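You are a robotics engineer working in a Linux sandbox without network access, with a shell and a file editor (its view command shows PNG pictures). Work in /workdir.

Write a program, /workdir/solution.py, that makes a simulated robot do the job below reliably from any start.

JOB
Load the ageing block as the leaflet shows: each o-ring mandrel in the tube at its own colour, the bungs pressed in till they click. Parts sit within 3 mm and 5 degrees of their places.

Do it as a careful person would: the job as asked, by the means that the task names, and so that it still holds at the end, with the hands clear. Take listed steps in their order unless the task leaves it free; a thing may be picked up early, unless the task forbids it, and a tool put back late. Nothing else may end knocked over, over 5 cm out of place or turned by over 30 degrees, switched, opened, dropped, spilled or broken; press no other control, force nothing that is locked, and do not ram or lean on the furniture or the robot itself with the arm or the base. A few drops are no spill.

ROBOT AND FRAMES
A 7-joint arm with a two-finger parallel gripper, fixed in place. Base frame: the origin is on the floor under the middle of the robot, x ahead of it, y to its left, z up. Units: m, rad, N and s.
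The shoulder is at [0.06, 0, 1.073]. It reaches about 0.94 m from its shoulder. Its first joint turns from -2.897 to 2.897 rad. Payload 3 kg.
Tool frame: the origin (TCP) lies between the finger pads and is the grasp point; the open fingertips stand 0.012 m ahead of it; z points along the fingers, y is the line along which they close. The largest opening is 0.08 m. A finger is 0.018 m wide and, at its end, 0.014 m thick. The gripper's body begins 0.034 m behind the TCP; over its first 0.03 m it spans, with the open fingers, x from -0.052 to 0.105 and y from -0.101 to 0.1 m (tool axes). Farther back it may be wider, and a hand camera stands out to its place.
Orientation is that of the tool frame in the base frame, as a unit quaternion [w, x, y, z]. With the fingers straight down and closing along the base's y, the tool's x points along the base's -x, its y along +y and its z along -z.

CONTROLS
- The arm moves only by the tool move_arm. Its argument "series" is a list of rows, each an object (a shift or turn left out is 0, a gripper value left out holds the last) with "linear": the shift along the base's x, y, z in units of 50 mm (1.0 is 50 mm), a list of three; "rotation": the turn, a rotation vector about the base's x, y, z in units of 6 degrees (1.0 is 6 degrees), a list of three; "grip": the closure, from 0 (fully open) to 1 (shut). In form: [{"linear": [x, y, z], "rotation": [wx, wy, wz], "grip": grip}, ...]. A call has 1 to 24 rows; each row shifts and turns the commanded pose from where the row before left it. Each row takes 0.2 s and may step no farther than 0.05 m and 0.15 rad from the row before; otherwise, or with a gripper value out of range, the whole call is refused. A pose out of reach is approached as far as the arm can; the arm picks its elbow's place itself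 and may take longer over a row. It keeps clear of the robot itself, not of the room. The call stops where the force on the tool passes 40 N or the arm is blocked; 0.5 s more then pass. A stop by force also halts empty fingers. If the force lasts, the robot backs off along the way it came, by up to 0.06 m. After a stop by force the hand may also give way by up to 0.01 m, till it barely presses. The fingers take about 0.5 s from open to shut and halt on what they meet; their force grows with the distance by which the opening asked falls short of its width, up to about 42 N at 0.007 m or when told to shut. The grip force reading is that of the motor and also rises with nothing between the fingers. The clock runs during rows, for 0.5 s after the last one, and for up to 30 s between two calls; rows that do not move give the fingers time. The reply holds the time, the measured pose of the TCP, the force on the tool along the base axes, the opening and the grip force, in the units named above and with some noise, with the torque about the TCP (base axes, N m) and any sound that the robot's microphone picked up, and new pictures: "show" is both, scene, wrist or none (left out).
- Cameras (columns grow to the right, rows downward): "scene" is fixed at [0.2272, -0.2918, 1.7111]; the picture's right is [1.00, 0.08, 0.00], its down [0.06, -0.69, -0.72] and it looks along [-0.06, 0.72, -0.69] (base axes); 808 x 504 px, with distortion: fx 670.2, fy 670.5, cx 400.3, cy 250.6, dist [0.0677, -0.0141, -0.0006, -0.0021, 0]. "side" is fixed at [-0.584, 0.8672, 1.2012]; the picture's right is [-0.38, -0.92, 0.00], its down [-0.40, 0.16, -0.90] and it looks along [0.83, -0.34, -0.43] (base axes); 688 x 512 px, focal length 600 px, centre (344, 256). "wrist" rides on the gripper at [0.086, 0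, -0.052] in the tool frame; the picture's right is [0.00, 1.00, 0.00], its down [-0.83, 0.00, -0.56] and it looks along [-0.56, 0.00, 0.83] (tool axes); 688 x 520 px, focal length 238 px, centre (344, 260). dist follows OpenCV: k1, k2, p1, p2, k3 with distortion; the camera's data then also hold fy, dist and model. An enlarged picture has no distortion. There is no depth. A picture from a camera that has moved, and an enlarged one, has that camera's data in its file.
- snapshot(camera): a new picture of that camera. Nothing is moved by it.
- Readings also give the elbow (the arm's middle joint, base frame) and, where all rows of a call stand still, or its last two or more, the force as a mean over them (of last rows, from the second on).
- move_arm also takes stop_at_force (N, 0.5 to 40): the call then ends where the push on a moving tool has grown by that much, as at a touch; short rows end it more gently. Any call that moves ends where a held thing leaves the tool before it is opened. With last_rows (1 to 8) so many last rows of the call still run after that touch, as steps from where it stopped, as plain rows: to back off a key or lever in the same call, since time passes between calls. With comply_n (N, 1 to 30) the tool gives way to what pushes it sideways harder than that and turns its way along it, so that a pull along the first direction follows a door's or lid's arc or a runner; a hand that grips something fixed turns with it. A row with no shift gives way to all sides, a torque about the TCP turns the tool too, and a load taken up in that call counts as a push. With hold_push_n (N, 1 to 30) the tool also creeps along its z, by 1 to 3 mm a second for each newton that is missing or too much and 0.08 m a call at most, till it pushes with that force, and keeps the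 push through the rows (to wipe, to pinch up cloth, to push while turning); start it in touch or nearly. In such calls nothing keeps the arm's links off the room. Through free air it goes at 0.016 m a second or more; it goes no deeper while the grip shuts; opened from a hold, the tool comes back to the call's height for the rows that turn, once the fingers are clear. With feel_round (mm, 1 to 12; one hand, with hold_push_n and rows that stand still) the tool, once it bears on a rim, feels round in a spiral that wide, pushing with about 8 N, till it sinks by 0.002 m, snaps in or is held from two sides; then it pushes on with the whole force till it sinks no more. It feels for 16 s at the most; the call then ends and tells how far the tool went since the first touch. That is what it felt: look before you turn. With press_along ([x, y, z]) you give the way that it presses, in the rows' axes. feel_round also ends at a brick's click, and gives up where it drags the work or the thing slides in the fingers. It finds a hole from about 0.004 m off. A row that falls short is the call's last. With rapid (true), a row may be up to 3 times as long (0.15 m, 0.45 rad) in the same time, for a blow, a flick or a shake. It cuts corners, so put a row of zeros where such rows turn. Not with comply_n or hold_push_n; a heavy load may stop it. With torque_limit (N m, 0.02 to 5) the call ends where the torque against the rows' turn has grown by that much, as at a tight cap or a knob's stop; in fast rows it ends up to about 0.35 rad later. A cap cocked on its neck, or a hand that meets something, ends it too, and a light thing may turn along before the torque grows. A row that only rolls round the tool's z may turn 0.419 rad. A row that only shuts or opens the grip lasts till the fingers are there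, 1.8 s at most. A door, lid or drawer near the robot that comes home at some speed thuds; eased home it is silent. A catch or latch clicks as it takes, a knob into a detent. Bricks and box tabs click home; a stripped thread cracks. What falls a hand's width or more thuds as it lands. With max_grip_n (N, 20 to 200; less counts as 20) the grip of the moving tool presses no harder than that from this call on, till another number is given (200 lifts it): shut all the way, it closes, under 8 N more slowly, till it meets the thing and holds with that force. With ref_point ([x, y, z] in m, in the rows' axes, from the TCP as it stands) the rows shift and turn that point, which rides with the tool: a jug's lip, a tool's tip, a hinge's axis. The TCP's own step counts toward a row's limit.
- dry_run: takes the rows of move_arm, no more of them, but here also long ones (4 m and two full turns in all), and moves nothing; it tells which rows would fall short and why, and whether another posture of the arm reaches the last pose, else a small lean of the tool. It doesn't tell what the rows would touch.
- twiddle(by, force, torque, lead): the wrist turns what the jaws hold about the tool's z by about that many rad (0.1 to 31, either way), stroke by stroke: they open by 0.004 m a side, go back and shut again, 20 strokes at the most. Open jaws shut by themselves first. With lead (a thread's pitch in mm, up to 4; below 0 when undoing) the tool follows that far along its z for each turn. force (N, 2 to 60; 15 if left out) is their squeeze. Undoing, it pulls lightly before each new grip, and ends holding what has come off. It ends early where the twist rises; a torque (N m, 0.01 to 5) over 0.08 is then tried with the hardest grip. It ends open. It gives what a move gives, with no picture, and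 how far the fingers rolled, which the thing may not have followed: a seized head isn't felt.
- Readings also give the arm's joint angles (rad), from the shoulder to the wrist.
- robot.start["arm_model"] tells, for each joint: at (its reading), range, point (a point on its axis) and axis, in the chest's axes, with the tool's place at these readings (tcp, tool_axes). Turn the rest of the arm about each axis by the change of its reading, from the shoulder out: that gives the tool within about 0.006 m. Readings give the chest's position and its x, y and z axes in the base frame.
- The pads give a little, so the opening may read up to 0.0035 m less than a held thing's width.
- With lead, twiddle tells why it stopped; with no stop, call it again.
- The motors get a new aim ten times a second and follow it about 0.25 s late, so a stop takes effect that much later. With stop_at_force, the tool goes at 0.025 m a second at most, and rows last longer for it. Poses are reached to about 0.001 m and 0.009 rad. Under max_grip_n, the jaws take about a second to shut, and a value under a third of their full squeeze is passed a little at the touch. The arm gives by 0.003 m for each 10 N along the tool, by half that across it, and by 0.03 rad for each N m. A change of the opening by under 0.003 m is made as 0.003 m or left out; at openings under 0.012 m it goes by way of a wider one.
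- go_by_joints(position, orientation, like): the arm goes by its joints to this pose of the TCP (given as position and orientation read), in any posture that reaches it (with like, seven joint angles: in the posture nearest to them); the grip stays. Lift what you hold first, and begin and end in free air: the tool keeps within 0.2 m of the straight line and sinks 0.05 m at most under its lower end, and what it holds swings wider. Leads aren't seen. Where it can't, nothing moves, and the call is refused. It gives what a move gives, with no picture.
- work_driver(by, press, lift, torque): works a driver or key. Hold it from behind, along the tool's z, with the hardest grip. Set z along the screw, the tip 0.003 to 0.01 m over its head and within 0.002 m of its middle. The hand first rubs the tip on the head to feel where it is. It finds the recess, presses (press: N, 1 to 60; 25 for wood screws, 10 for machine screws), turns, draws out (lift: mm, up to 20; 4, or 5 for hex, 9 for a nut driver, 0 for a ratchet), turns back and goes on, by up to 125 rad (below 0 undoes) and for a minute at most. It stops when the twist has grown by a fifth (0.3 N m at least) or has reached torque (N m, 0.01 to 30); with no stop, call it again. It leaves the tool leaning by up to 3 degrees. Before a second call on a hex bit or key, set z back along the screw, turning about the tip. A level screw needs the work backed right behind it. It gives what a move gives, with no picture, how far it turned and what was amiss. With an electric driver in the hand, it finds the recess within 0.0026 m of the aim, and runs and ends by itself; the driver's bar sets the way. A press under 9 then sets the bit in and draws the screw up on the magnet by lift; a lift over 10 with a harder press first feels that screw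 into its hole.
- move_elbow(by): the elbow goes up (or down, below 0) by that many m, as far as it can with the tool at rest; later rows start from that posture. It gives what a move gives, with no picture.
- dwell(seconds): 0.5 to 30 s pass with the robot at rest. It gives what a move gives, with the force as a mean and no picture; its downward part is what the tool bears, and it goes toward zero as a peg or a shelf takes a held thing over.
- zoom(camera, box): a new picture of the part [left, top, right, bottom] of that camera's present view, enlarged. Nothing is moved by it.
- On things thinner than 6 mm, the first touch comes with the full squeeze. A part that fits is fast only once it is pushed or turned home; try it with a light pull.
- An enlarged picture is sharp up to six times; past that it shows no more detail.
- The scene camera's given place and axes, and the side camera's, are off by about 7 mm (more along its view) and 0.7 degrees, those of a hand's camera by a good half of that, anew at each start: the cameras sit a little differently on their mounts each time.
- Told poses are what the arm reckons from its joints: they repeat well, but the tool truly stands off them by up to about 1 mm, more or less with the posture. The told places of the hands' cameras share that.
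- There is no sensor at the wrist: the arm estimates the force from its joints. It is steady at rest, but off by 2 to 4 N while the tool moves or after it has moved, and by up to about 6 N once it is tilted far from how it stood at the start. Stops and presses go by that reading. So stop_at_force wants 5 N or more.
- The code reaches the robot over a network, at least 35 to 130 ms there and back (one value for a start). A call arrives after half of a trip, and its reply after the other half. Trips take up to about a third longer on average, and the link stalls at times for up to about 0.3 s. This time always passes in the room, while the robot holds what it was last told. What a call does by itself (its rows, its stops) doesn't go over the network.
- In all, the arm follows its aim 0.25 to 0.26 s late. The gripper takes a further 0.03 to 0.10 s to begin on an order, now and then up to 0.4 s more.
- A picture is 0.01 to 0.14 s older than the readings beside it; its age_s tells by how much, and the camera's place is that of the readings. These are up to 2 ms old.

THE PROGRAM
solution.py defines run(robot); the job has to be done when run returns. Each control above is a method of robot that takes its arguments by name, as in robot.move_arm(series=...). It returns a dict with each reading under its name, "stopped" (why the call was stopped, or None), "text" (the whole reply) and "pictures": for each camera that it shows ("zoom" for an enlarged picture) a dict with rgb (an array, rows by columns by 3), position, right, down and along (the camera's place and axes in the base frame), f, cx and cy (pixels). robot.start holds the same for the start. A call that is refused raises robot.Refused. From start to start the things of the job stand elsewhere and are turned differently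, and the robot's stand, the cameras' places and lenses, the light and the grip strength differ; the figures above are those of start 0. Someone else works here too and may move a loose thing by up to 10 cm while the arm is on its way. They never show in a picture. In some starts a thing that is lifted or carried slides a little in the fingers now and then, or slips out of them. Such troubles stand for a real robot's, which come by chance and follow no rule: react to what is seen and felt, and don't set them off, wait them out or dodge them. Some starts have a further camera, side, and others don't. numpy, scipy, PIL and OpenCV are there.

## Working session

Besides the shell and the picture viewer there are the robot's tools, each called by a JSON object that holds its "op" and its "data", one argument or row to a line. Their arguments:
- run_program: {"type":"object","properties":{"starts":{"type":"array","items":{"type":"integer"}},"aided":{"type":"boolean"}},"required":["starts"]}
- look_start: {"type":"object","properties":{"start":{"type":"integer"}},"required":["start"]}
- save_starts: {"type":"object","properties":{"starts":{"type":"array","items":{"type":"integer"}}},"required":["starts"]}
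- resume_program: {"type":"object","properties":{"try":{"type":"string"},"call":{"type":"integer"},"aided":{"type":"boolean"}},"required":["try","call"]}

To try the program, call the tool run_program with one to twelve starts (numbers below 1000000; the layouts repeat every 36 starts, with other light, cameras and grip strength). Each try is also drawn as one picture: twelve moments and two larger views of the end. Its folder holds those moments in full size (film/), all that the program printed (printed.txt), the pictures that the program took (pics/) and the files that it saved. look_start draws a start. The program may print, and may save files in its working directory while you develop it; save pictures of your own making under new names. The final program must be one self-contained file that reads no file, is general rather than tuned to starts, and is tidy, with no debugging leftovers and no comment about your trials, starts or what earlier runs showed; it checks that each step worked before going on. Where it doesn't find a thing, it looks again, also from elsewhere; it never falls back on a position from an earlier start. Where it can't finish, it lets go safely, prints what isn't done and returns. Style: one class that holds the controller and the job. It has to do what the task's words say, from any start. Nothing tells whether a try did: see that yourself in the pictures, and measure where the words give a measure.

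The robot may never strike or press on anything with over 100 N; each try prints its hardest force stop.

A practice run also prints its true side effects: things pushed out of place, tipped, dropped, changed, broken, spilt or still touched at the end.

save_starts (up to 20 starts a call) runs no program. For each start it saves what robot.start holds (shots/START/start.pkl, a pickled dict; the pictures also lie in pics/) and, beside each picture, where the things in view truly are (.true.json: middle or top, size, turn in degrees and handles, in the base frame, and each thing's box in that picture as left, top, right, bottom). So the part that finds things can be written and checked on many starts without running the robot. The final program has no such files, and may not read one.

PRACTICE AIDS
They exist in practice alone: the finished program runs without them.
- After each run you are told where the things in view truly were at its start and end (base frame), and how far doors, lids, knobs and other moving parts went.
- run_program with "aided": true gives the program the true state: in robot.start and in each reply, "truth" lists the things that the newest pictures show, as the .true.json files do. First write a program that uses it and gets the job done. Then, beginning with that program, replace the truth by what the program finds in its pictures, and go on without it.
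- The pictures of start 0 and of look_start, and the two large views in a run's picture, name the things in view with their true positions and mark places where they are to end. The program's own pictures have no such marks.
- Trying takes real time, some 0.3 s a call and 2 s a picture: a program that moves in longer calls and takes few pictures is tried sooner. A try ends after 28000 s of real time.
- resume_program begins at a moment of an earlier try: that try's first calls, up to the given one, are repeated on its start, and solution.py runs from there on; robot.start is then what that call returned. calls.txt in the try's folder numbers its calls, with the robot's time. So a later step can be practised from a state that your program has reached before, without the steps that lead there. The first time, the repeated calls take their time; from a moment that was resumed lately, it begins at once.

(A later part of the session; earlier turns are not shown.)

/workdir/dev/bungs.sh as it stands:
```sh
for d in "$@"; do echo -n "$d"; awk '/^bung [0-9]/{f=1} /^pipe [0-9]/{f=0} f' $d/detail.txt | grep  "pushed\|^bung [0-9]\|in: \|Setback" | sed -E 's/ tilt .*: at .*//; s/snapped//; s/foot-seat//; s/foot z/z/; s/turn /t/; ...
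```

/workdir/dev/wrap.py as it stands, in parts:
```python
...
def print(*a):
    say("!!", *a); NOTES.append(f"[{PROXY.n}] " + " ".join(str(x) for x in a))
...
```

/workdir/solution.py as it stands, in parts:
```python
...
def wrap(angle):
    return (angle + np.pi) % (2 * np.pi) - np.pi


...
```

{"op": "run_program", "data": {
  "starts": [90,91,108,109,110,111,112,113],
  "aided": true
}}

```text
start 90: the program ran to its end; ended at 620 s after 422 calls; force stops 0; side effects: none; picture: runs/034_start90/film.png
truly, at the start (base frame, m): ageing block middle [0.759, 0.205, 0.757], turned -96.0 degrees; ageing tube middle [0.703, 0.6, 0.772], turned -40.0 degrees; ageing tube middle [0.529, 0.379, 0.772], turned -104.0 degrees; ageing tube middle [0.828, 0.432, 0.772], turned 33.0 degrees; ageing tube middle [0.719, 0.384, 0.772], turned -138.0 degrees; o-ring mandrel middle [0.728, 0.026, 0.762], turned -24.0 degrees; o-ring mandrel middle [0.533, -0.061, 0.762], turned 105.0 degrees; o-ring mandrel middle [0.761, -0.05, 0.762], turned -39.0 degrees; o-ring mandrel middle [0.698, -0.028, 0.762], turned -69.0 degrees; vent pipe middle [0.567, 0.059, 0.766], turned -5.0 degrees; vent pipe middle [0.562, 0.013, 0.766], turned -5.0 degrees; vent pipe middle [0.613, 0.054, 0.766], turned -5.0 degrees; vent pipe middle [0.608, 0.009, 0.766], turned -5.0 degrees; bored bung middle [0.664, 0.298, 0.742], turned -133.0 degrees; bored bung middle [0.52, 0.236, 0.742], turned -157.0 degrees; bored bung middle [0.662, 0.173, 0.742], turned -130.0 degrees
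truly, at the end (base frame, m): ageing block middle [0.759, 0.205, 0.757], turned -96.0 degrees; ageing tube middle [0.765, 0.175, 0.787], turned 111.0 degrees; ageing tube middle [0.771, 0.232, 0.787], turned -6.0 degrees; ageing tube middle [0.758, 0.119, 0.787], turned 76.0 degrees; ageing tube middle [0.777, 0.289, 0.787], turned 5.0 degrees; o-ring mandrel middle [0.777, 0.288, 0.781], turned 154.0 degrees; o-ring mandrel middle [0.771, 0.232, 0.781], turned -135.0 degrees; o-ring mandrel middle [0.765, 0.175, 0.781], turned 13.0 degrees; o-ring mandrel middle [0.758, 0.118, 0.781], turned -75.0 degrees; vent pipe middle [0.776, 0.289, 0.856], turned -35.0 degrees; vent pipe middle [0.771, 0.231, 0.856], turned 1.0 degrees; vent pipe middle [0.765, 0.175, 0.856], turned -29.0 degrees; vent pipe middle [0.758, 0.119, 0.856], turned -8.0 degrees; bored bung middle [0.771, 0.232, 0.83], turned -6.0 degrees; bored bung middle [0.777, 0.289, 0.83], turned 5.0 degrees; bored bung middle [0.758, 0.119, 0.83], turned -14.0 degrees

loaded 16 clicked 4 calls 422 real 812

start 91: the program ran to its end; ended at 616 s after 439 calls; force stops 0; side effects: none; picture: runs/034_start91/film.png
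truly, at the start (base frame, m): ageing block middle [0.643, 0.391, 0.757], turned -94.0 degrees; ageing tube middle [0.39, 0.62, 0.772], turned -28.0 degrees; ageing tube middle [0.413, 0.475, 0.772], turned -18.0 degrees; ageing tube middle [0.488, 0.699, 0.772], turned -151.0 degrees; ageing tube middle [0.558, 0.49, 0.772], turned 103.0 degrees; o-ring mandrel middle [0.637, 0.221, 0.762], turned -129.0 degrees; o-ring mandrel middle [0.392, 0.094, 0.762], turned -143.0 degrees; o-ring mandrel middle [0.506, 0.126, 0.762], turned 121.0 degrees; o-ring mandrel middle [0.53, 0.048, 0.762], turned 138.0 degrees; vent pipe middle [0.448, 0.244, 0.766], turned -12.0 degrees; vent pipe middle [0.438, 0.199, 0.766], turned -12.0 degrees; vent pipe middle [0.493, 0.235, 0.766], turned -12.0 degrees; vent pipe middle [0.483, 0.19, 0.766], turned -12.0 degrees; bored bung middle [0.349, 0.445, 0.742], turned 36.0 degrees; bored bung middle [0.558, 0.387, 0.742], turned 28.0 degrees; bored bung middle [0.454, 0.359, 0.742], turned 54.0 degrees
truly, at the end (base frame, m): ageing block middle [0.643, 0.391, 0.757], turned -94.0 degrees; ageing tube middle [0.658, 0.475, 0.787], turned 3.0 degrees; ageing tube middle [0.654, 0.418, 0.787], turned 28.0 degrees; ageing tube middle [0.646, 0.305, 0.787], turned -122.0 degrees; ageing tube middle [0.651, 0.362, 0.787], turned 147.0 degrees; o-ring mandrel middle [0.658, 0.475, 0.781], turned -63.0 degrees; o-ring mandrel middle [0.654, 0.418, 0.781], turned -100.0 degrees; o-ring mandrel middle [0.65, 0.361, 0.781], turned 129.0 degrees; o-ring mandrel middle [0.646, 0.306, 0.781], turned -171.0 degrees; vent pipe middle [0.654, 0.418, 0.856], turned -35.0 degrees; vent pipe middle [0.65, 0.362, 0.856], turned -35.0 degrees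; vent pipe middle [0.657, 0.476, 0.856], turned -35.0 degrees; vent pipe middle [0.646, 0.304, 0.856], turned -14.0 degrees; bored bung middle [0.658, 0.475, 0.83], turned 93.0 degrees; bored bung middle [0.651, 0.362, 0.83], turned 147.0 degrees; bored bung middle [0.654, 0.418, 0.83], turned 118.0 degrees
[213] Setback: a tube holder isn't where it was.
loaded 16 clicked 4 calls 439 real 763

start 108: the program ran to its end; ended at 678 s after 471 calls; force stops 0; side effects: none; picture: runs/034_start108/film.png
truly, at the start (base frame, m): ageing block middle [0.205, 0.624, 0.757], turned -33.0 degrees; ageing tube middle [-0.149, 0.755, 0.772], turned 0.0 degrees; ageing tube middle [0.018, 0.573, 0.772], turned -115.0 degrees; ageing tube middle [0.026, 0.82, 0.776], turned 64.0 degrees; ageing tube middle [0.084, 0.793, 0.776], turned 64.0 degrees; o-ring mandrel middle [0.413, 0.41, 0.762], turned 16.0 degrees; o-ring mandrel middle [0.256, 0.331, 0.762], turned 50.0 degrees; o-ring mandrel middle [0.385, 0.359, 0.762], turned -17.0 degrees; o-ring mandrel middle [0.336, 0.336, 0.762], turned 86.0 degrees; vent pipe middle [0.274, 0.464, 0.766], turned 49.0 degrees; vent pipe middle [0.308, 0.434, 0.766], turned 49.0 degrees; vent pipe middle [0.304, 0.499, 0.766], turned 49.0 degrees; vent pipe middle [0.339, 0.469, 0.766], turned 49.0 degrees; bored bung middle [0.087, 0.56, 0.742], turned 27.0 degrees; bored bung middle [0.141, 0.424, 0.742], turned 150.0 degrees; bored bung middle [0.062, 0.617, 0.742], turned -122.0 degrees
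truly, at the end (base frame, m): ageing block middle [0.205, 0.624, 0.757], turned -33.0 degrees; ageing tube middle [0.186, 0.647, 0.787], turned 115.0 degrees; ageing tube middle [0.138, 0.679, 0.787], turned -19.0 degrees; ageing tube middle [0.282, 0.584, 0.787], turned 175.0 degrees; ageing tube middle [0.234, 0.616, 0.787], turned 104.0 degrees; o-ring mandrel middle [0.138, 0.678, 0.781], turned 114.0 degrees; o-ring mandrel middle [0.186, 0.647, 0.781], turned -171.0 degrees; o-ring mandrel middle [0.234, 0.615, 0.781], turned 73.0 degrees; o-ring mandrel middle [0.281, 0.584, 0.781], turned 171.0 degrees; vent pipe middle [0.138, 0.678, 0.856], turned 26.0 degrees; vent pipe middle [0.185, 0.647, 0.856], turned 55.0 degrees; vent pipe middle [0.234, 0.616, 0.856], turned 26.0 degrees; vent pipe middle [0.282, 0.585, 0.856], turned 55.0 degrees; bored bung middle [0.186, 0.647, 0.83], turned -155.0 degrees; bored bung middle [0.234, 0.616, 0.83], turned -76.0 degrees; bored bung middle [0.282, 0.584, 0.83], turned 85.0 degrees
[212] Setback: a bung isn't where it was.
loaded 16 clicked 4 calls 471 real 890

start 109: the program ran to its end; ended at 613 s after 444 calls; force stops 0; side effects: none; picture: runs/034_start109/film.png
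truly, at the start (base frame, m): ageing block middle [0.256, 0.603, 0.757], turned -40.0 degrees; ageing tube middle [-0.061, 0.652, 0.772], turned 7.0 degrees; ageing tube middle [0.047, 0.599, 0.772], turned 59.0 degrees; ageing tube middle [0.002, 0.779, 0.776], turned 61.0 degrees; ageing tube middle [0.094, 0.776, 0.772], turned 129.0 degrees; o-ring mandrel middle [0.41, 0.512, 0.762], turned 118.0 degrees; o-ring mandrel middle [0.179, 0.432, 0.762], turned -51.0 degrees; o-ring mandrel middle [0.452, 0.439, 0.762], turned -21.0 degrees; o-ring mandrel middle [0.292, 0.323, 0.762], turned 9.0 degrees; vent pipe middle [0.269, 0.414, 0.766], turned 44.0 degrees; vent pipe middle [0.301, 0.381, 0.766], turned 44.0 degrees; vent pipe middle [0.302, 0.446, 0.766], turned 44.0 degrees; vent pipe middle [0.334, 0.413, 0.766], turned 44.0 degrees; bored bung middle [0.174, 0.516, 0.742], turned 101.0 degrees; bored bung middle [0.129, 0.462, 0.742], turned 102.0 degrees; bored bung middle [0.242, 0.463, 0.742], turned -164.0 degrees
truly, at the end (base frame, m): ageing block middle [0.256, 0.603, 0.757], turned -40.0 degrees; ageing tube middle [0.196, 0.665, 0.787], turned 19.0 degrees; ageing tube middle [0.24, 0.628, 0.787], turned -161.0 degrees; ageing tube middle [0.327, 0.555, 0.787], turned -154.0 degrees; ageing tube middle [0.283, 0.592, 0.787], turned -145.0 degrees; o-ring mandrel middle [0.196, 0.663, 0.781], turned -142.0 degrees; o-ring mandrel middle [0.24, 0.628, 0.781], turned 85.0 degrees; o-ring mandrel middle [0.283, 0.591, 0.781], turned 73.0 degrees; o-ring mandrel middle [0.328, 0.556, 0.781], turned 110.0 degrees; vent pipe middle [0.196, 0.664, 0.856], turned 32.0 degrees; vent pipe middle [0.239, 0.628, 0.856], turned 45.0 degrees; vent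 pipe middle [0.283, 0.592, 0.856], turned 21.0 degrees; vent pipe middle [0.327, 0.555, 0.856], turned 45.0 degrees; bored bung middle [0.24, 0.628, 0.83], turned -71.0 degrees; bored bung middle [0.196, 0.665, 0.83], turned -161.0 degrees; bored bung middle [0.327, 0.555, 0.83], turned 116.0 degrees

loaded 16 clicked 4 calls 444 real 859

start 110: the program ran to its end; ended at 600 s after 421 calls; force stops 0; side effects: none; picture: runs/034_start110/film.png
truly, at the start (base frame, m): ageing block middle [0.452, 0.632, 0.757], turned -48.0 degrees; ageing tube middle [0.22, 0.646, 0.772], turned -65.0 degrees; ageing tube middle [0.182, 0.717, 0.772], turned -175.0 degrees; ageing tube middle [0.137, 0.667, 0.772], turned 31.0 degrees; ageing tube middle [0.309, 0.807, 0.776], turned 34.0 degrees; o-ring mandrel middle [0.593, 0.532, 0.762], turned 133.0 degrees; o-ring mandrel middle [0.419, 0.342, 0.762], turned -15.0 degrees; o-ring mandrel middle [0.548, 0.396, 0.762], turned 102.0 degrees; o-ring mandrel middle [0.47, 0.416, 0.762], turned 92.0 degrees; vent pipe middle [0.385, 0.489, 0.766], turned 24.0 degrees; vent pipe middle [0.404, 0.447, 0.766], turned 24.0 degrees; vent pipe middle [0.427, 0.507, 0.766], turned 24.0 degrees; vent pipe middle [0.446, 0.465, 0.766], turned 24.0 degrees; bored bung middle [0.363, 0.568, 0.742], turned -100.0 degrees; bored bung middle [0.322, 0.645, 0.742], turned 21.0 degrees; bored bung middle [0.335, 0.512, 0.742], turned -38.0 degrees
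truly, at the end (base frame, m): ageing block middle [0.452, 0.632, 0.757], turned -48.0 degrees; ageing tube middle [0.477, 0.616, 0.787], turned 61.0 degrees; ageing tube middle [0.401, 0.701, 0.787], turned -84.0 degrees; ageing tube middle [0.439, 0.659, 0.787], turned 108.0 degrees; ageing tube middle [0.516, 0.575, 0.787], turned 77.0 degrees; o-ring mandrel middle [0.401, 0.701, 0.781], turned -73.0 degrees; o-ring mandrel middle [0.44, 0.659, 0.781], turned 75.0 degrees; o-ring mandrel middle [0.478, 0.617, 0.781], turned -112.0 degrees; o-ring mandrel middle [0.517, 0.575, 0.781], turned 86.0 degrees; vent pipe middle [0.439, 0.659, 0.856], turned 11.0 degrees; vent pipe middle [0.401, 0.701, 0.856], turned 13.0 degrees; vent pipe middle [0.477, 0.616, 0.856], turned 12.0 degrees; vent pipe middle [0.516, 0.575, 0.856], turned 26.0 degrees; bored bung middle [0.516, 0.575, 0.83], turned 77.0 degrees; bored bung middle [0.477, 0.616, 0.83], turned -119.0 degrees; bored bung middle [0.439, 0.659, 0.83], turned 108.0 degrees

loaded 16 clicked 4 calls 421 real 806

start 111: the program ran to its end; ended at 529 s after 395 calls; force stops 0; side effects: none; picture: runs/034_start111/film.png
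truly, at the start (base frame, m): ageing block middle [0.635, 0.273, 0.757], turned -42.0 degrees; ageing tube middle [0.491, 0.429, 0.772], turned -129.0 degrees; ageing tube middle [0.429, 0.437, 0.772], turned 116.0 degrees; ageing tube middle [0.421, 0.526, 0.772], turned 91.0 degrees; ageing tube middle [0.622, 0.461, 0.776], turned 4.0 degrees; o-ring mandrel middle [0.635, 0.092, 0.762], turned -174.0 degrees; o-ring mandrel middle [0.583, -0.059, 0.762], turned -2.0 degrees; o-ring mandrel middle [0.672, 0.042, 0.762], turned -160.0 degrees; o-ring mandrel middle [0.495, -0.033, 0.762], turned 11.0 degrees; vent pipe middle [0.509, 0.108, 0.766], turned -2.0 degrees; vent pipe middle [0.508, 0.062, 0.766], turned -2.0 degrees; vent pipe middle [0.555, 0.106, 0.766], turned -2.0 degrees; vent pipe middle [0.554, 0.06, 0.766], turned -2.0 degrees; bored bung middle [0.416, 0.305, 0.742], turned 2.0 degrees; bored bung middle [0.47, 0.337, 0.742], turned 9.0 degrees; bored bung middle [0.456, 0.242, 0.742], turned -175.0 degrees
truly, at the end (base frame, m): ageing block middle [0.635, 0.273, 0.757], turned -42.0 degrees; ageing tube middle [0.704, 0.222, 0.787], turned -117.0 degrees; ageing tube middle [0.661, 0.261, 0.787], turned 109.0 degrees; ageing tube middle [0.62, 0.299, 0.787], turned 63.0 degrees; ageing tube middle [0.577, 0.337, 0.787], turned 60.0 degrees; o-ring mandrel middle [0.578, 0.337, 0.781], turned -88.0 degrees; o-ring mandrel middle [0.619, 0.3, 0.781], turned 83.0 degrees; o-ring mandrel middle [0.66, 0.26, 0.781], turned -136.0 degrees; o-ring mandrel middle [0.705, 0.223, 0.781], turned 80.0 degrees; vent pipe middle [0.577, 0.337, 0.856], turned -5.0 degrees; vent pipe middle [0.619, 0.299, 0.856], turned 25.0 degrees; vent pipe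 middle [0.661, 0.261, 0.856], turned -15.0 degrees; vent pipe middle [0.704, 0.222, 0.856], turned 15.0 degrees; bored bung middle [0.577, 0.337, 0.83], turned 60.0 degrees; bored bung middle [0.704, 0.222, 0.83], turned 63.0 degrees; bored bung middle [0.62, 0.299, 0.83], turned -117.0 degrees

loaded 16 clicked 4 calls 395 real 706

start 112: the program ran to its end; ended at 606 s after 443 calls; force stops 0; side effects: none; picture: runs/034_start112/film.png
truly, at the start (base frame, m): ageing block middle [0.249, -0.575, 0.757], turned 0.0 degrees; ageing tube middle [0.531, -0.332, 0.772], turned -25.0 degrees; ageing tube middle [0.319, -0.465, 0.772], turned -39.0 degrees; ageing tube middle [0.606, -0.483, 0.772], turned -20.0 degrees; ageing tube middle [0.411, -0.478, 0.776], turned -103.0 degrees; o-ring mandrel middle [-0.058, -0.575, 0.762], turned -33.0 degrees; o-ring mandrel middle [0.053, -0.493, 0.762], turned 78.0 degrees; o-ring mandrel middle [-0.012, -0.447, 0.762], turned -63.0 degrees; o-ring mandrel middle [-0.073, -0.434, 0.762], turned -100.0 degrees; vent pipe middle [0.183, -0.447, 0.766], turned -80.0 degrees; vent pipe middle [0.137, -0.455, 0.766], turned -80.0 degrees; vent pipe middle [0.191, -0.492, 0.766], turned -80.0 degrees; vent pipe middle [0.146, -0.5, 0.766], turned -80.0 degrees; bored bung middle [0.342, -0.358, 0.742], turned -41.0 degrees; bored bung middle [0.258, -0.369, 0.742], turned -123.0 degrees; bored bung middle [0.067, -0.312, 0.742], turned 62.0 degrees
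truly, at the end (base frame, m): ageing block middle [0.249, -0.575, 0.757], turned 0.0 degrees; ageing tube middle [0.335, -0.566, 0.787], turned 14.0 degrees; ageing tube middle [0.164, -0.566, 0.787], turned 12.0 degrees; ageing tube middle [0.22, -0.566, 0.787], turned 60.0 degrees; ageing tube middle [0.277, -0.566, 0.787], turned -33.0 degrees; o-ring mandrel middle [0.164, -0.565, 0.781], turned 62.0 degrees; o-ring mandrel middle [0.221, -0.566, 0.781], turned 175.0 degrees; o-ring mandrel middle [0.276, -0.565, 0.781], turned -6.0 degrees; o-ring mandrel middle [0.335, -0.566, 0.781], turned -26.0 degrees; vent pipe middle [0.165, -0.566, 0.856], turned -125.0 degrees; vent pipe middle [0.22, -0.567, 0.856], turned -79.0 degrees; vent pipe middle [0.277, -0.566, 0.856], turned -48.0 degrees; vent pipe middle [0.335, -0.566, 0.856], turned -91.0 degrees; bored bung middle [0.22, -0.566, 0.83], turned 60.0 degrees; bored bung middle [0.277, -0.566, 0.83], turned -33.0 degrees; bored bung middle [0.164, -0.566, 0.83], turned -168.0 degrees
[268] Setback: the bung slipped out of the fingers.
loaded 16 clicked 4 calls 443 real 789

start 113: the program ran to its end; ended at 652 s after 456 calls; force stops 1, the hardest at 40 N; side effects: none; picture: runs/034_start113/film.png
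truly, at the start (base frame, m): ageing block middle [0.338, 0.579, 0.757], turned -43.0 degrees; ageing tube middle [-0.056, 0.808, 0.772], turned -104.0 degrees; ageing tube middle [0.085, 0.761, 0.776], turned 51.0 degrees; ageing tube middle [0.076, 0.851, 0.776], turned 51.0 degrees; ageing tube middle [0.215, 0.731, 0.772], turned -74.0 degrees; o-ring mandrel middle [0.349, 0.392, 0.762], turned -27.0 degrees; o-ring mandrel middle [0.213, 0.422, 0.762], turned 16.0 degrees; o-ring mandrel middle [0.486, 0.352, 0.762], turned 41.0 degrees; o-ring mandrel middle [0.289, 0.34, 0.762], turned 65.0 degrees; vent pipe middle [0.444, 0.472, 0.766], turned 36.0 degrees; vent pipe middle [0.471, 0.434, 0.766], turned 36.0 degrees; vent pipe middle [0.482, 0.499, 0.766], turned 36.0 degrees; vent pipe middle [0.509, 0.461, 0.766], turned 36.0 degrees; bored bung middle [0.058, 0.5, 0.742], turned -121.0 degrees; bored bung middle [0.151, 0.602, 0.742], turned -62.0 degrees; bored bung middle [0.107, 0.441, 0.742], turned -6.0 degrees
truly, at the end (base frame, m): ageing block middle [0.338, 0.579, 0.757], turned -43.0 degrees; ageing tube middle [0.365, 0.566, 0.787], turned -30.0 degrees; ageing tube middle [0.323, 0.605, 0.787], turned 93.0 degrees; ageing tube middle [0.407, 0.527, 0.787], turned 48.0 degrees; ageing tube middle [0.281, 0.643, 0.787], turned -29.0 degrees; o-ring mandrel middle [0.281, 0.643, 0.781], turned 54.0 degrees; o-ring mandrel middle [0.323, 0.604, 0.781], turned 59.0 degrees; o-ring mandrel middle [0.365, 0.566, 0.781], turned 144.0 degrees; o-ring mandrel middle [0.407, 0.526, 0.781], turned 149.0 degrees; vent pipe middle [0.406, 0.527, 0.856], turned 71.0 degrees; vent pipe middle [0.281, 0.643, 0.856], turned 15.0 degrees; vent pipe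 middle [0.364, 0.566, 0.856], turned 72.0 degrees; vent pipe middle [0.323, 0.604, 0.856], turned 4.0 degrees; bored bung middle [0.281, 0.643, 0.83], turned -29.0 degrees; bored bung middle [0.365, 0.566, 0.83], turned 150.0 degrees; bored bung middle [0.323, 0.605, 0.83], turned 93.0 degrees
[270] Setback: a bung isn't where it was.
loaded 16 clicked 4 calls 456 real 820
```

```bash
cd /workdir; bash dev/bungs.sh runs/034_start113 runs/034_start112 | cut -c1-420; grep -n "STOP\|heard thud" runs/034*/detail.txt | cut -c1-220; for d in runs/034*; do echo -n "$d pushes: "; grep -c "pushed: from" $d/detail.txt; done
```

```text
runs/034_start113
bung 0; in: t19 [-0. -0.8 6.1] w312; pushed: from 6.0 [ 1. -0. 1.]; p25 z -1.1 t104 SNAP F19.6;
bung 1; in: t24 [ 1. -0.3 6.9] w32; pushed: from 6.0 [ 1. -1. 0.]; p25 z -0.7 t109 SNAP F21.0;
bung 2;!! Setback: a bung isn't where it was.;
bung 2; in: t28 [-0.5 0.2 6. ] w3; pushed: from 5.9 [-0. -0. -0.]; p25 z 4.0 t113 - F23.8; pushed: from 5.5 [ 1. 1. -1.]; p30 z -2.4 t113 SNAP F23.8;
bung 3; in: t33 [ 0.4 -0.3 5.4] w316; pushed: from 5.9 [0. 1. 0.]; p25 z 2.9 t119 - F23.5; pushed: from 5.7 [2. 1. 0.]; p30 z -2.9 t118 SNAP F17.6;

runs/034_start112
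bung 0; in: t30 [ 0.1 -0.6 8.6] w3; pushed: from 5.2 [ 0. -4. 5.]; p25 z 0.6 t115 SNAP F22.8;
bung 1; in: t34 [ 0.5 -0.1 9.6] w316; pushed: from 5.5 [-1. -2. 6.]; p25 z -0.3 t119 SNAP F18.7;
bung 2;!! Setback: the bung slipped out of the fingers.;
bung 2; pushed: from 10.7 [-1. -1. 2.]; p8 z 10.2 t19 - F7.1; in: t19 [-0.4 0.2 9.1] w3; pushed: from 5.8 [-0. -3. 7.]; p25 z -0.1 t104 SNAP F24.5;
bung 3; in: t14 [-0.6 -0.2 6.6] w3; pushed: from 5.9 [ 0. -4. -0.]; p25 z -0.8 t99 SNAP F24.2;

runs/034_start112/detail.txt:151:   STOP 268 stopped in row 4: the held thing left the tool; the commanded pose is now the measured one
runs/034_start113/detail.txt:180:   STOP 328 stopped in row 3: the force on the tool passed its limit at 40 N (the readings are from after the stop); the commanded pose is now the measured one
runs/034_start108 pushes: 7
runs/034_start109 pushes: 8
runs/034_start110 pushes: 6
runs/034_start111 pushes: 4
runs/034_start112 pushes: 5
runs/034_start113 pushes: 6
runs/034_start90 pushes: 7
runs/034_start91 pushes: 4
```

```bash
cd /workdir; sed -n 166,186p runs/034_start113/detail.txt | cut -c1-170; grep "^#3\(1[5-9]\|2[0-9]\|3[0-2]\) " runs/034_start113/texts.txt | sed 's/joint angles=[^|]*|//' | cut -c1-330; sed -n 140,175p runs/034_start112/detail.txt | cut -c1-170
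```

```text
   bung#303 0.77 dfoot [ 0.  -0.1  0.1] dtop [ 0.  -0.1  0.1]
   block#307 0.97 d [-0.1  0.7  0. ]
   held#308 0.76 dfoot [-0.1  0.  -0. ] dtop [-0.1  0.  -0. ]
   held#308 0.77 dfoot [ 0.5  0.1 -0.4] dtop [ 0.4  0.1 -0.4]
   held#308 0.77 dfoot [ 0.6  0.1 -0.4] dtop [ 0.6  0.1 -0.4]
   tube#308 0.55 dfoot [-0.1  0.6  0. ] dtop [-0.1  0.6  0. ]
   held#310 0.75 dfoot [0.1 0.2 0. ] dtop [0.1 0.2 0. ]
   held#310 0.65 dfoot [-2.8  0.1  1.5] dtop [-2.3  0.1  1.5]
   held#310 0.73 dfoot [-1.7  0.2  1. ] dtop [-1.5  0.2  1. ]
   in: turn 28 foot-seat [-0.5  0.2  6. ] w 0.03
   pushed: from 5.9 [-0. -0. -0.]
   pushed 25 foot z 4.0 turn 113 snapped False Fmax 23.8
   pushed: from 5.5 [ 1.  1. -1.]
   heard snap call 328
   STOP 328 stopped in row 3: the force on the tool passed its limit at 40 N (the readings are from after the stop); the commanded pose is now the measured one
   pushed 30 foot z -2.4 turn 113 snapped True Fmax 23.8
   bung#333 0.87 dfoot [0.6 0.1 0.9] dtop [0.6 0.1 0.9]
bung 3 tilt 0 call 334 t 485.8: at [241. 541. 729.] turn -11 lean 12 hold [ 0.  0. 24.] open 49 plan s 0.6
   bung#338 0.86 dfoot [1.3 0.4 0.1] dtop [1.3 0.4 0.1]
   bung#342 0.77 dfoot [-0.   0.2  0.3] dtop [-0.   0.2  0.3]
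   block#346 0.95 d [-0.1  0.3  0. ]
#315 dry_run {'series': 3} every row is in reach=
#316 dry_run {'series': 3} every row is in reach=
#317 move_arm {'series': 16} t=459.2 | position=[0.3642, 0.5665, 0.8451] | force=[-0.2, -0.4, -0.5] | mean force=[0.11, -0.45, -0.59] | grip_width=0.03 | finger_force=39.5 | joint angles=[0.827, 0.606, 0.269, 1.845, -0.234, 0.723, -1.833]
#318 move_arm {'series': 6, 'hold_push_n': 16, 'comply_n': 2, 'press_along': [0, 0, -1]} t=461.0 | position=[0.3641, 0.5668, 0.8441] | force=[-1.7, -2.9, 15.5] | mean force=[-1.61, -3.17, 13.57] | grip_width=0.03 | finger_force=38.4 | joint angles=[0.827, 0.607, 0.269, 1.848, -0.237, 0.712, -1.829]
#319 move_arm {'series': 6, 'hold_push_n': 25, 'comply_n': 2, 'press_along': [0, 0, -1]} t=462.8 | position=[0.3638, 0.5667, 0.8426] | force=[-1.1, -1.6, 23.8] | mean force=[-1.37, -2.84, 22.8] | grip_width=0.03 | finger_force=38.8 | joint angles=[0.827, 0.607, 0.267, 1.854, -0.241, 0.7, -1.826]
#320 move_arm {'series': 6, 'hold_push_n': 5, 'comply_n': 2, 'press_along': [0, 0, -1]} t=464.5 | position=[0.3628, 0.5648, 0.8429] | force=[1.2, 1.6, 4.6] | mean force=[0.93, 1.15, 7.27] | grip_width=0.03 | finger_force=39.1 | joint angles=[0.822, 0.604, 0.272, 1.859, -0.239, 0.707, -1.829]
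#321 move_arm {'series': 3} t=465.7 | position=[0.3627, 0.5646, 0.8432] | force=[0.4, 1.5, 2.6] | mean force=[0.5, 1.51, 2.63] | grip_width=0.03 | finger_force=39.0 | joint angles=[0.82, 0.602, 0.274, 1.862, -0.239, 0.702, -1.829]
#322 move_arm {'series': 1} t=466.7 | position=[0.3628, 0.5638, 0.8421] | force=[0.8, 0.9, 0.6] | mean force=[0.78, 0.88, 0.96] | grip_width=0.041 | finger_force=0.2 | joint angles=[0.824, 0.604, 0.271, 1.859, -0.243, 0.71, -1.826]
#323 move_arm {'series': 16} t=470.5 | position=[0.3639, 0.5661, 0.8424] | force=[0.2, 0.8, 0.0] | mean force=[0.13, 0.73, -0.02] | grip_width=0.041 | finger_force=0.1 | joint angles=[1.082, 0.586, -0.005, 1.859, 0.003, 0.689, -0.494]
#324 move_arm {'series': 1} t=471.5 | position=[0.3639, 0.5661, 0.8423] | force=[0.0, 0.9, 0.0] | mean force=[0.1, 0.8, 0.03] | grip_width=0.0304 | finger_force=39.0 | joint angles=[1.082, 0.586, -0.005, 1.859, 0.003, 0.689, -0.494]
#325 move_arm {'series': 16} t=475.2 | position=[0.3631, 0.567, 0.8447] | force=[0.8, 1.3, -1.2] | mean force=[0.72, 0.89, -0.9] | grip_width=0.0304 | finger_force=39.1 | joint angles=[0.826, 0.606, 0.272, 1.848, -0.241, 0.719, -1.817]
#326 move_arm {'series': 6, 'hold_push_n': 16, 'comply_n': 2, 'press_along': [0, 0, -1]} t=477.0 | position=[0.3644, 0.567, 0.8423] | force=[-0.8, -0.2, 14.9] | mean force=[-0.6, -1.15, 13.03] | grip_width=0.0304 | finger_force=38.8 | joint angles=[0.826, 0.613, 0.271, 1.845, -0.244, 0.712, -1.815]
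#327 move_arm {'series': 6, 'hold_push_n': 25, 'comply_n': 2, 'press_along': [0, 0, -1]} t=478.8 | position=[0.3648, 0.5669, 0.8405] | force=[-1.2, -0.6, 23.8] | mean force=[-0.9, -1.26, 22.47] | grip_width=0.0304 | finger_force=39.5 | joint angles=[0.826, 0.614, 0.271, 1.847, -0.248, 0.703, -1.813]
#328 move_arm {'series': 6, 'hold_push_n': 30, 'comply_n': 2, 'press_along': [0, 0, -1]} stopped=stopped in row 3: the force on the tool passed its limit at 40 N (the readings are from after the stop); the commanded pose is now the measured one | t=479.8 | position=[0.3643, 0.5663, 0.8367] | force=[0.6, -0.5, 2.0] | mean force=[
#329 move_arm {'series': 6, 'hold_push_n': 5, 'comply_n': 2, 'press_along': [0, 0, -1]} t=481.6 | position=[0.3644, 0.5664, 0.8367] | force=[0.6, -0.7, 4.8] | mean force=[0.57, -0.78, 4.59] | grip_width=0.03 | finger_force=39.3 |  stops so far=1, the hardest at 40 N
#330 move_arm {'series': 3} t=482.8 | position=[0.3643, 0.5663, 0.8368] | force=[0.7, -0.3, 1.0] | mean force=[0.69, -0.2, 1.07] | grip_width=0.03 | finger_force=38.8 |  stops so far=1, the hardest at 40 N
#331 move_arm {'series': 1} t=483.7 | position=[0.3643, 0.5663, 0.8367] | force=[0.9, -0.1, 0.6] | mean force=[0.81, -0.15, 0.72] | grip_width=0.0413 | finger_force=0.0 |  stops so far=1, the hardest at 40 N
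#332 move_arm {'series': 7} t=485.8 | position=[0.3645, 0.566, 0.8865] | force=[0.1, -0.6, -0.6] | mean force=[0.21, -0.65, -0.39] | grip_width=0.0413 | finger_force=0.0 |  stops so far=1, the hardest at 40 N
   held#244 0.73 dfoot [ 0.1 -0.   0. ] dtop [ 0.1 -0.   0. ]
   held#244 0.70 dfoot [-2.6  0.1  1.3] dtop [-2.1  0.1  1.3]
   held#244 0.74 dfoot [-1.9  0.   0.9] dtop [-1.5  0.   0.9]
   in: turn 34 foot-seat [ 0.5 -0.1  9.6] w 0.0316
   pushed: from 5.5 [-1. -2.  6.]
   heard snap call 251
   pushed 25 foot z -0.3 turn 119 snapped True Fmax 18.7
   bung#256 0.86 dfoot [-0.1 -0.6  0.2] dtop [-0.1 -0.6  0.2]
bung 2 tilt 0 call 257 t 359.2: at [ 258. -369.  730.] turn -8 lean 0 hold [ 0.  0. 22.] open 49 plan s 0.6
   bung#261 0.85 dfoot [ 0.6  0.5 -0.2] dtop [ 0.6  0.5 -0.2]
   bung#265 0.73 dfoot [-0.4  0.2  0.1] dtop [-0.4  0.2  0.1]
   STOP 268 stopped in row 4: the held thing left the tool; the commanded pose is now the measured one
!! Setback: the bung slipped out of the fingers.
   block#270 0.86 d [ 0.1 -0.1  0. ]
   bung#271 0.22 dfoot [ 0.3  2.4 -8.8] dtop [ 0.3  2.4 -8.8]
   not seated bung 2
   elbow [-1.6  0.4  0.4  2.  -0.1  0.8 -1.1] -> [-1.6  0.4  0.4  2.  -0.1  0.8 -1.1]
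   block#274 0.95 d [-0.3 -0.   0. ]
   bung#275 0.15 dfoot [2.  2.5 8.2] dtop [2.  2.5 8.2]
   not seated bung 2
   block#278 0.92 d [-0.  -0.2  0. ]
   bung#279 0.22 dfoot [ 0.2  2.6 -7.5] dtop [ 0.2  2.6 -7.5]
   not seated bung 2
   block#289 0.92 d [-0.   0.2  0. ]
bench ['tube', 'pipe'] bun:0.89 bun:0.88 pip:0.57 pip:0.57 pip:0.56 pip:0.55 call 291
bung 2 tilt 0 call 292 t 411.1: at [ 258. -369.  730.] turn -8 lean 0 hold [ 0.  0. 22.] open 49 plan s 1.9
   bung#295 0.84 dfoot [ 0.6  0.7 -0.1] dtop [ 0.6  0.7 -0.1]
   bung#299 0.74 dfoot [0.  0.1 0. ] dtop [0.  0.1 0. ]
   block#303 0.78 d [0.1 0.2 0. ]
   held#304 0.74 dfoot [ 0.7 -0.1  0. ] dtop [ 0.7 -0.1  0. ]
   held#304 0.76 dfoot [-0.2 -0.1  0.6] dtop [-0.2 -0.1  0.6]
   held#304 0.76 dfoot [ 0.1 -0.1  0.4] dtop [ 0.1 -0.1  0.4]
   tube#304 0.57 dfoot [-0.6  0.4  0. ] dtop [-0.6  0.5  0. ]
   held#306 0.76 dfoot [-0.5 -0.1  0. ] dtop [-0.5 -0.1  0. ]
   held#306 0.76 dfoot [-1.6 -0.   0.6] dtop [-1.4 -0.   0.6]
   held#306 0.76 dfoot [-1.1 -0.1  0.4] dtop [-1.1 -0.   0.4]
```

```bash
cd /workdir; cp -r src src_old4; cat > mk.sh <<'E'
#!/bin/bash
cd /workdir
python3 - "$@" <<'P'
import glob, sys
final = sys.argv[1:] == ['final']
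files = [f for f in sorted(glob.glob('src/*.py')) if final or '90_run' not in f] + ([] if final else ['dev/wrap.py'] + sys.argv[1:])
texts = [open(f).read().strip('\n') for f in files]
open('solution.py', 'w').write('\n\n\n'.join(texts) + '\n')
P
python3 -m pyflakes solution.py 2>/dev/null; python3 -c "import ast;ast.parse(open('solution.py').read())"; wc -l solution.py
E
./mk.sh final; python3 -m pyflakes --version; python3 -m pycodestyle --version; awk 'length>120{print FILENAME":"FNR": "length}' src/*.py | wc -l; awk 'length>120{print FILENAME":"FNR": "$0}' src/*.py; python3 - <<'E'
import ast,re
s=open('/workdir/solution.py').read(); t=ast.parse(s)
names=[n.name for n in ast.walk(t) if isinstance(n,ast.FunctionDef)]
for n in t.body:
    if isinstance(n,ast.Assign):
        names+=[x.id for tg in n.targets for x in ast.walk(tg) if isinstance(x,ast.Name)]
print([n for n in names if len(re.findall(r'\b'+n+r'\b',s))<2])
E
```

```text
1858 solution.py
22
src/10_head.py:85: # How far a bung is twisted, and how high over its seat; then the forces of each push, and how far it goes on after them.
src/40_edges.py:119:                                * pixel_size(view, pivot) for (view, edges), (pixels, normals, _) in zip(sightings, found)])
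src/40_edges.py:129:             amounts = amounts - np.linalg.solve(weighted @ slopes.T + np.eye(len(amounts)), weighted @ gaps[0] + amounts)
src/45_partfit.py:145:     return fit_pose(view, lambda pose: visible_edges(view, part, pose, floor), part.pose, sweep, np.array(freedoms), step)
src/50_spot.py:74:                 steps = steps + (inside[..., 0] * outside[..., 1] - outside[..., 0] * inside[..., 1]).mean(1) / len(views)
src/50_spot.py:143:                                                   y * np.cos(yaw) - x * np.sin(yaw)), model.core, 9 * MM) for yaw in yaws])
src/60_ctrl.py:194:         if min(edge_support(view, unhidden(view, block_edges(), block), block[None], 0.25 * MM)[0] for view in views) < 0.6:
src/60_ctrl.py:239:         chart = make_chart(views, self.bench_colour, self.block[:3, 3], 0.6, self.bench, [self.block_bounds(), self.leaflet])
src/60_ctrl.py:244:         self.adopt(part for part in standing if part.score > SURE[part.kind].afar and not self.is_dead_end(middle_of(part)))
src/60_ctrl.py:298:                 parts += [part for part in spot_standing(chart, kind, colour) if box_distance(box, part.pose[:3, 3]) < 1 * MM]
src/60_ctrl.py:312:         parts = [] if kind == "pipe" else [part for part in spot_standing(chart, kind, colour) if not self.floor_of(part)]
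src/60_ctrl.py:315:                 parts.append(confirm_part(chart.views, make_part(kind, make_pose(foot)), 4.5 * MM, self.bench + HOLDER_HEIGHT))
src/60_ctrl.py:341:         inside = holder and tilt_of(part.pose) < 10 * DEG and box_distance(holder, part.pose[:3, 3] + UP * 5 * MM) < 1 * MM
src/60_ctrl.py:390:         part = make_part(kind, make_pose(self.seat(kind, station) + UP * proud), STATIONS[station] if kind == "mandrel" else None)
src/60_ctrl.py:431:         room = np.array([np.linalg.norm((low - spot)[:, :2], axis=1).min() - abs(polar(spot)[1] - 0.48) / 4 for spot in spots])
src/60_ctrl.py:441:                 cost = pose_cost(raised(tool, fall), model.width + GRASP_GAP, obstacles, self.bench) + tilt / 10 + fall * 200
src/60_ctrl.py:445:                                     in grasps(make_part(kind, rest), -45 * DEG, self.bench) if regrasp[:3, 2] @ rest[:3, 2] < 0)
src/60_ctrl.py:501:         above = 28 * MM - height_over(tip_box(grasp(), model.width), apply(part.pose, hull_points(part.kind))[:, 2].max())
src/60_ctrl.py:529:             release, rest = next((option for option in options if self.can_reach([raised(option[0], 0.05), option[0]])), back[0])
src/60_ctrl.py:582:             release = next((tool for _, tool in placings[3 * attempt // 2:] or placings if self.can_reach([tool])), None)
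src/60_ctrl.py:610:             self.settle(plumb(self.tool, self.grip, entry + UP * 5 * MM + apply(make_pose([0, 0, 0], UP * yaw), [*nudge, 0])))
src/60_ctrl.py:637:             self.glide([twisted(angle, height) for angle in np.linspace(begin, end, int(abs(end - begin) / ROW_TURN) + 2)])
['level_sweep', '__init__', 'HOLE_DEPTH']
python3.13: No module named pyflakes
python3.13: No module named pycodestyle
```

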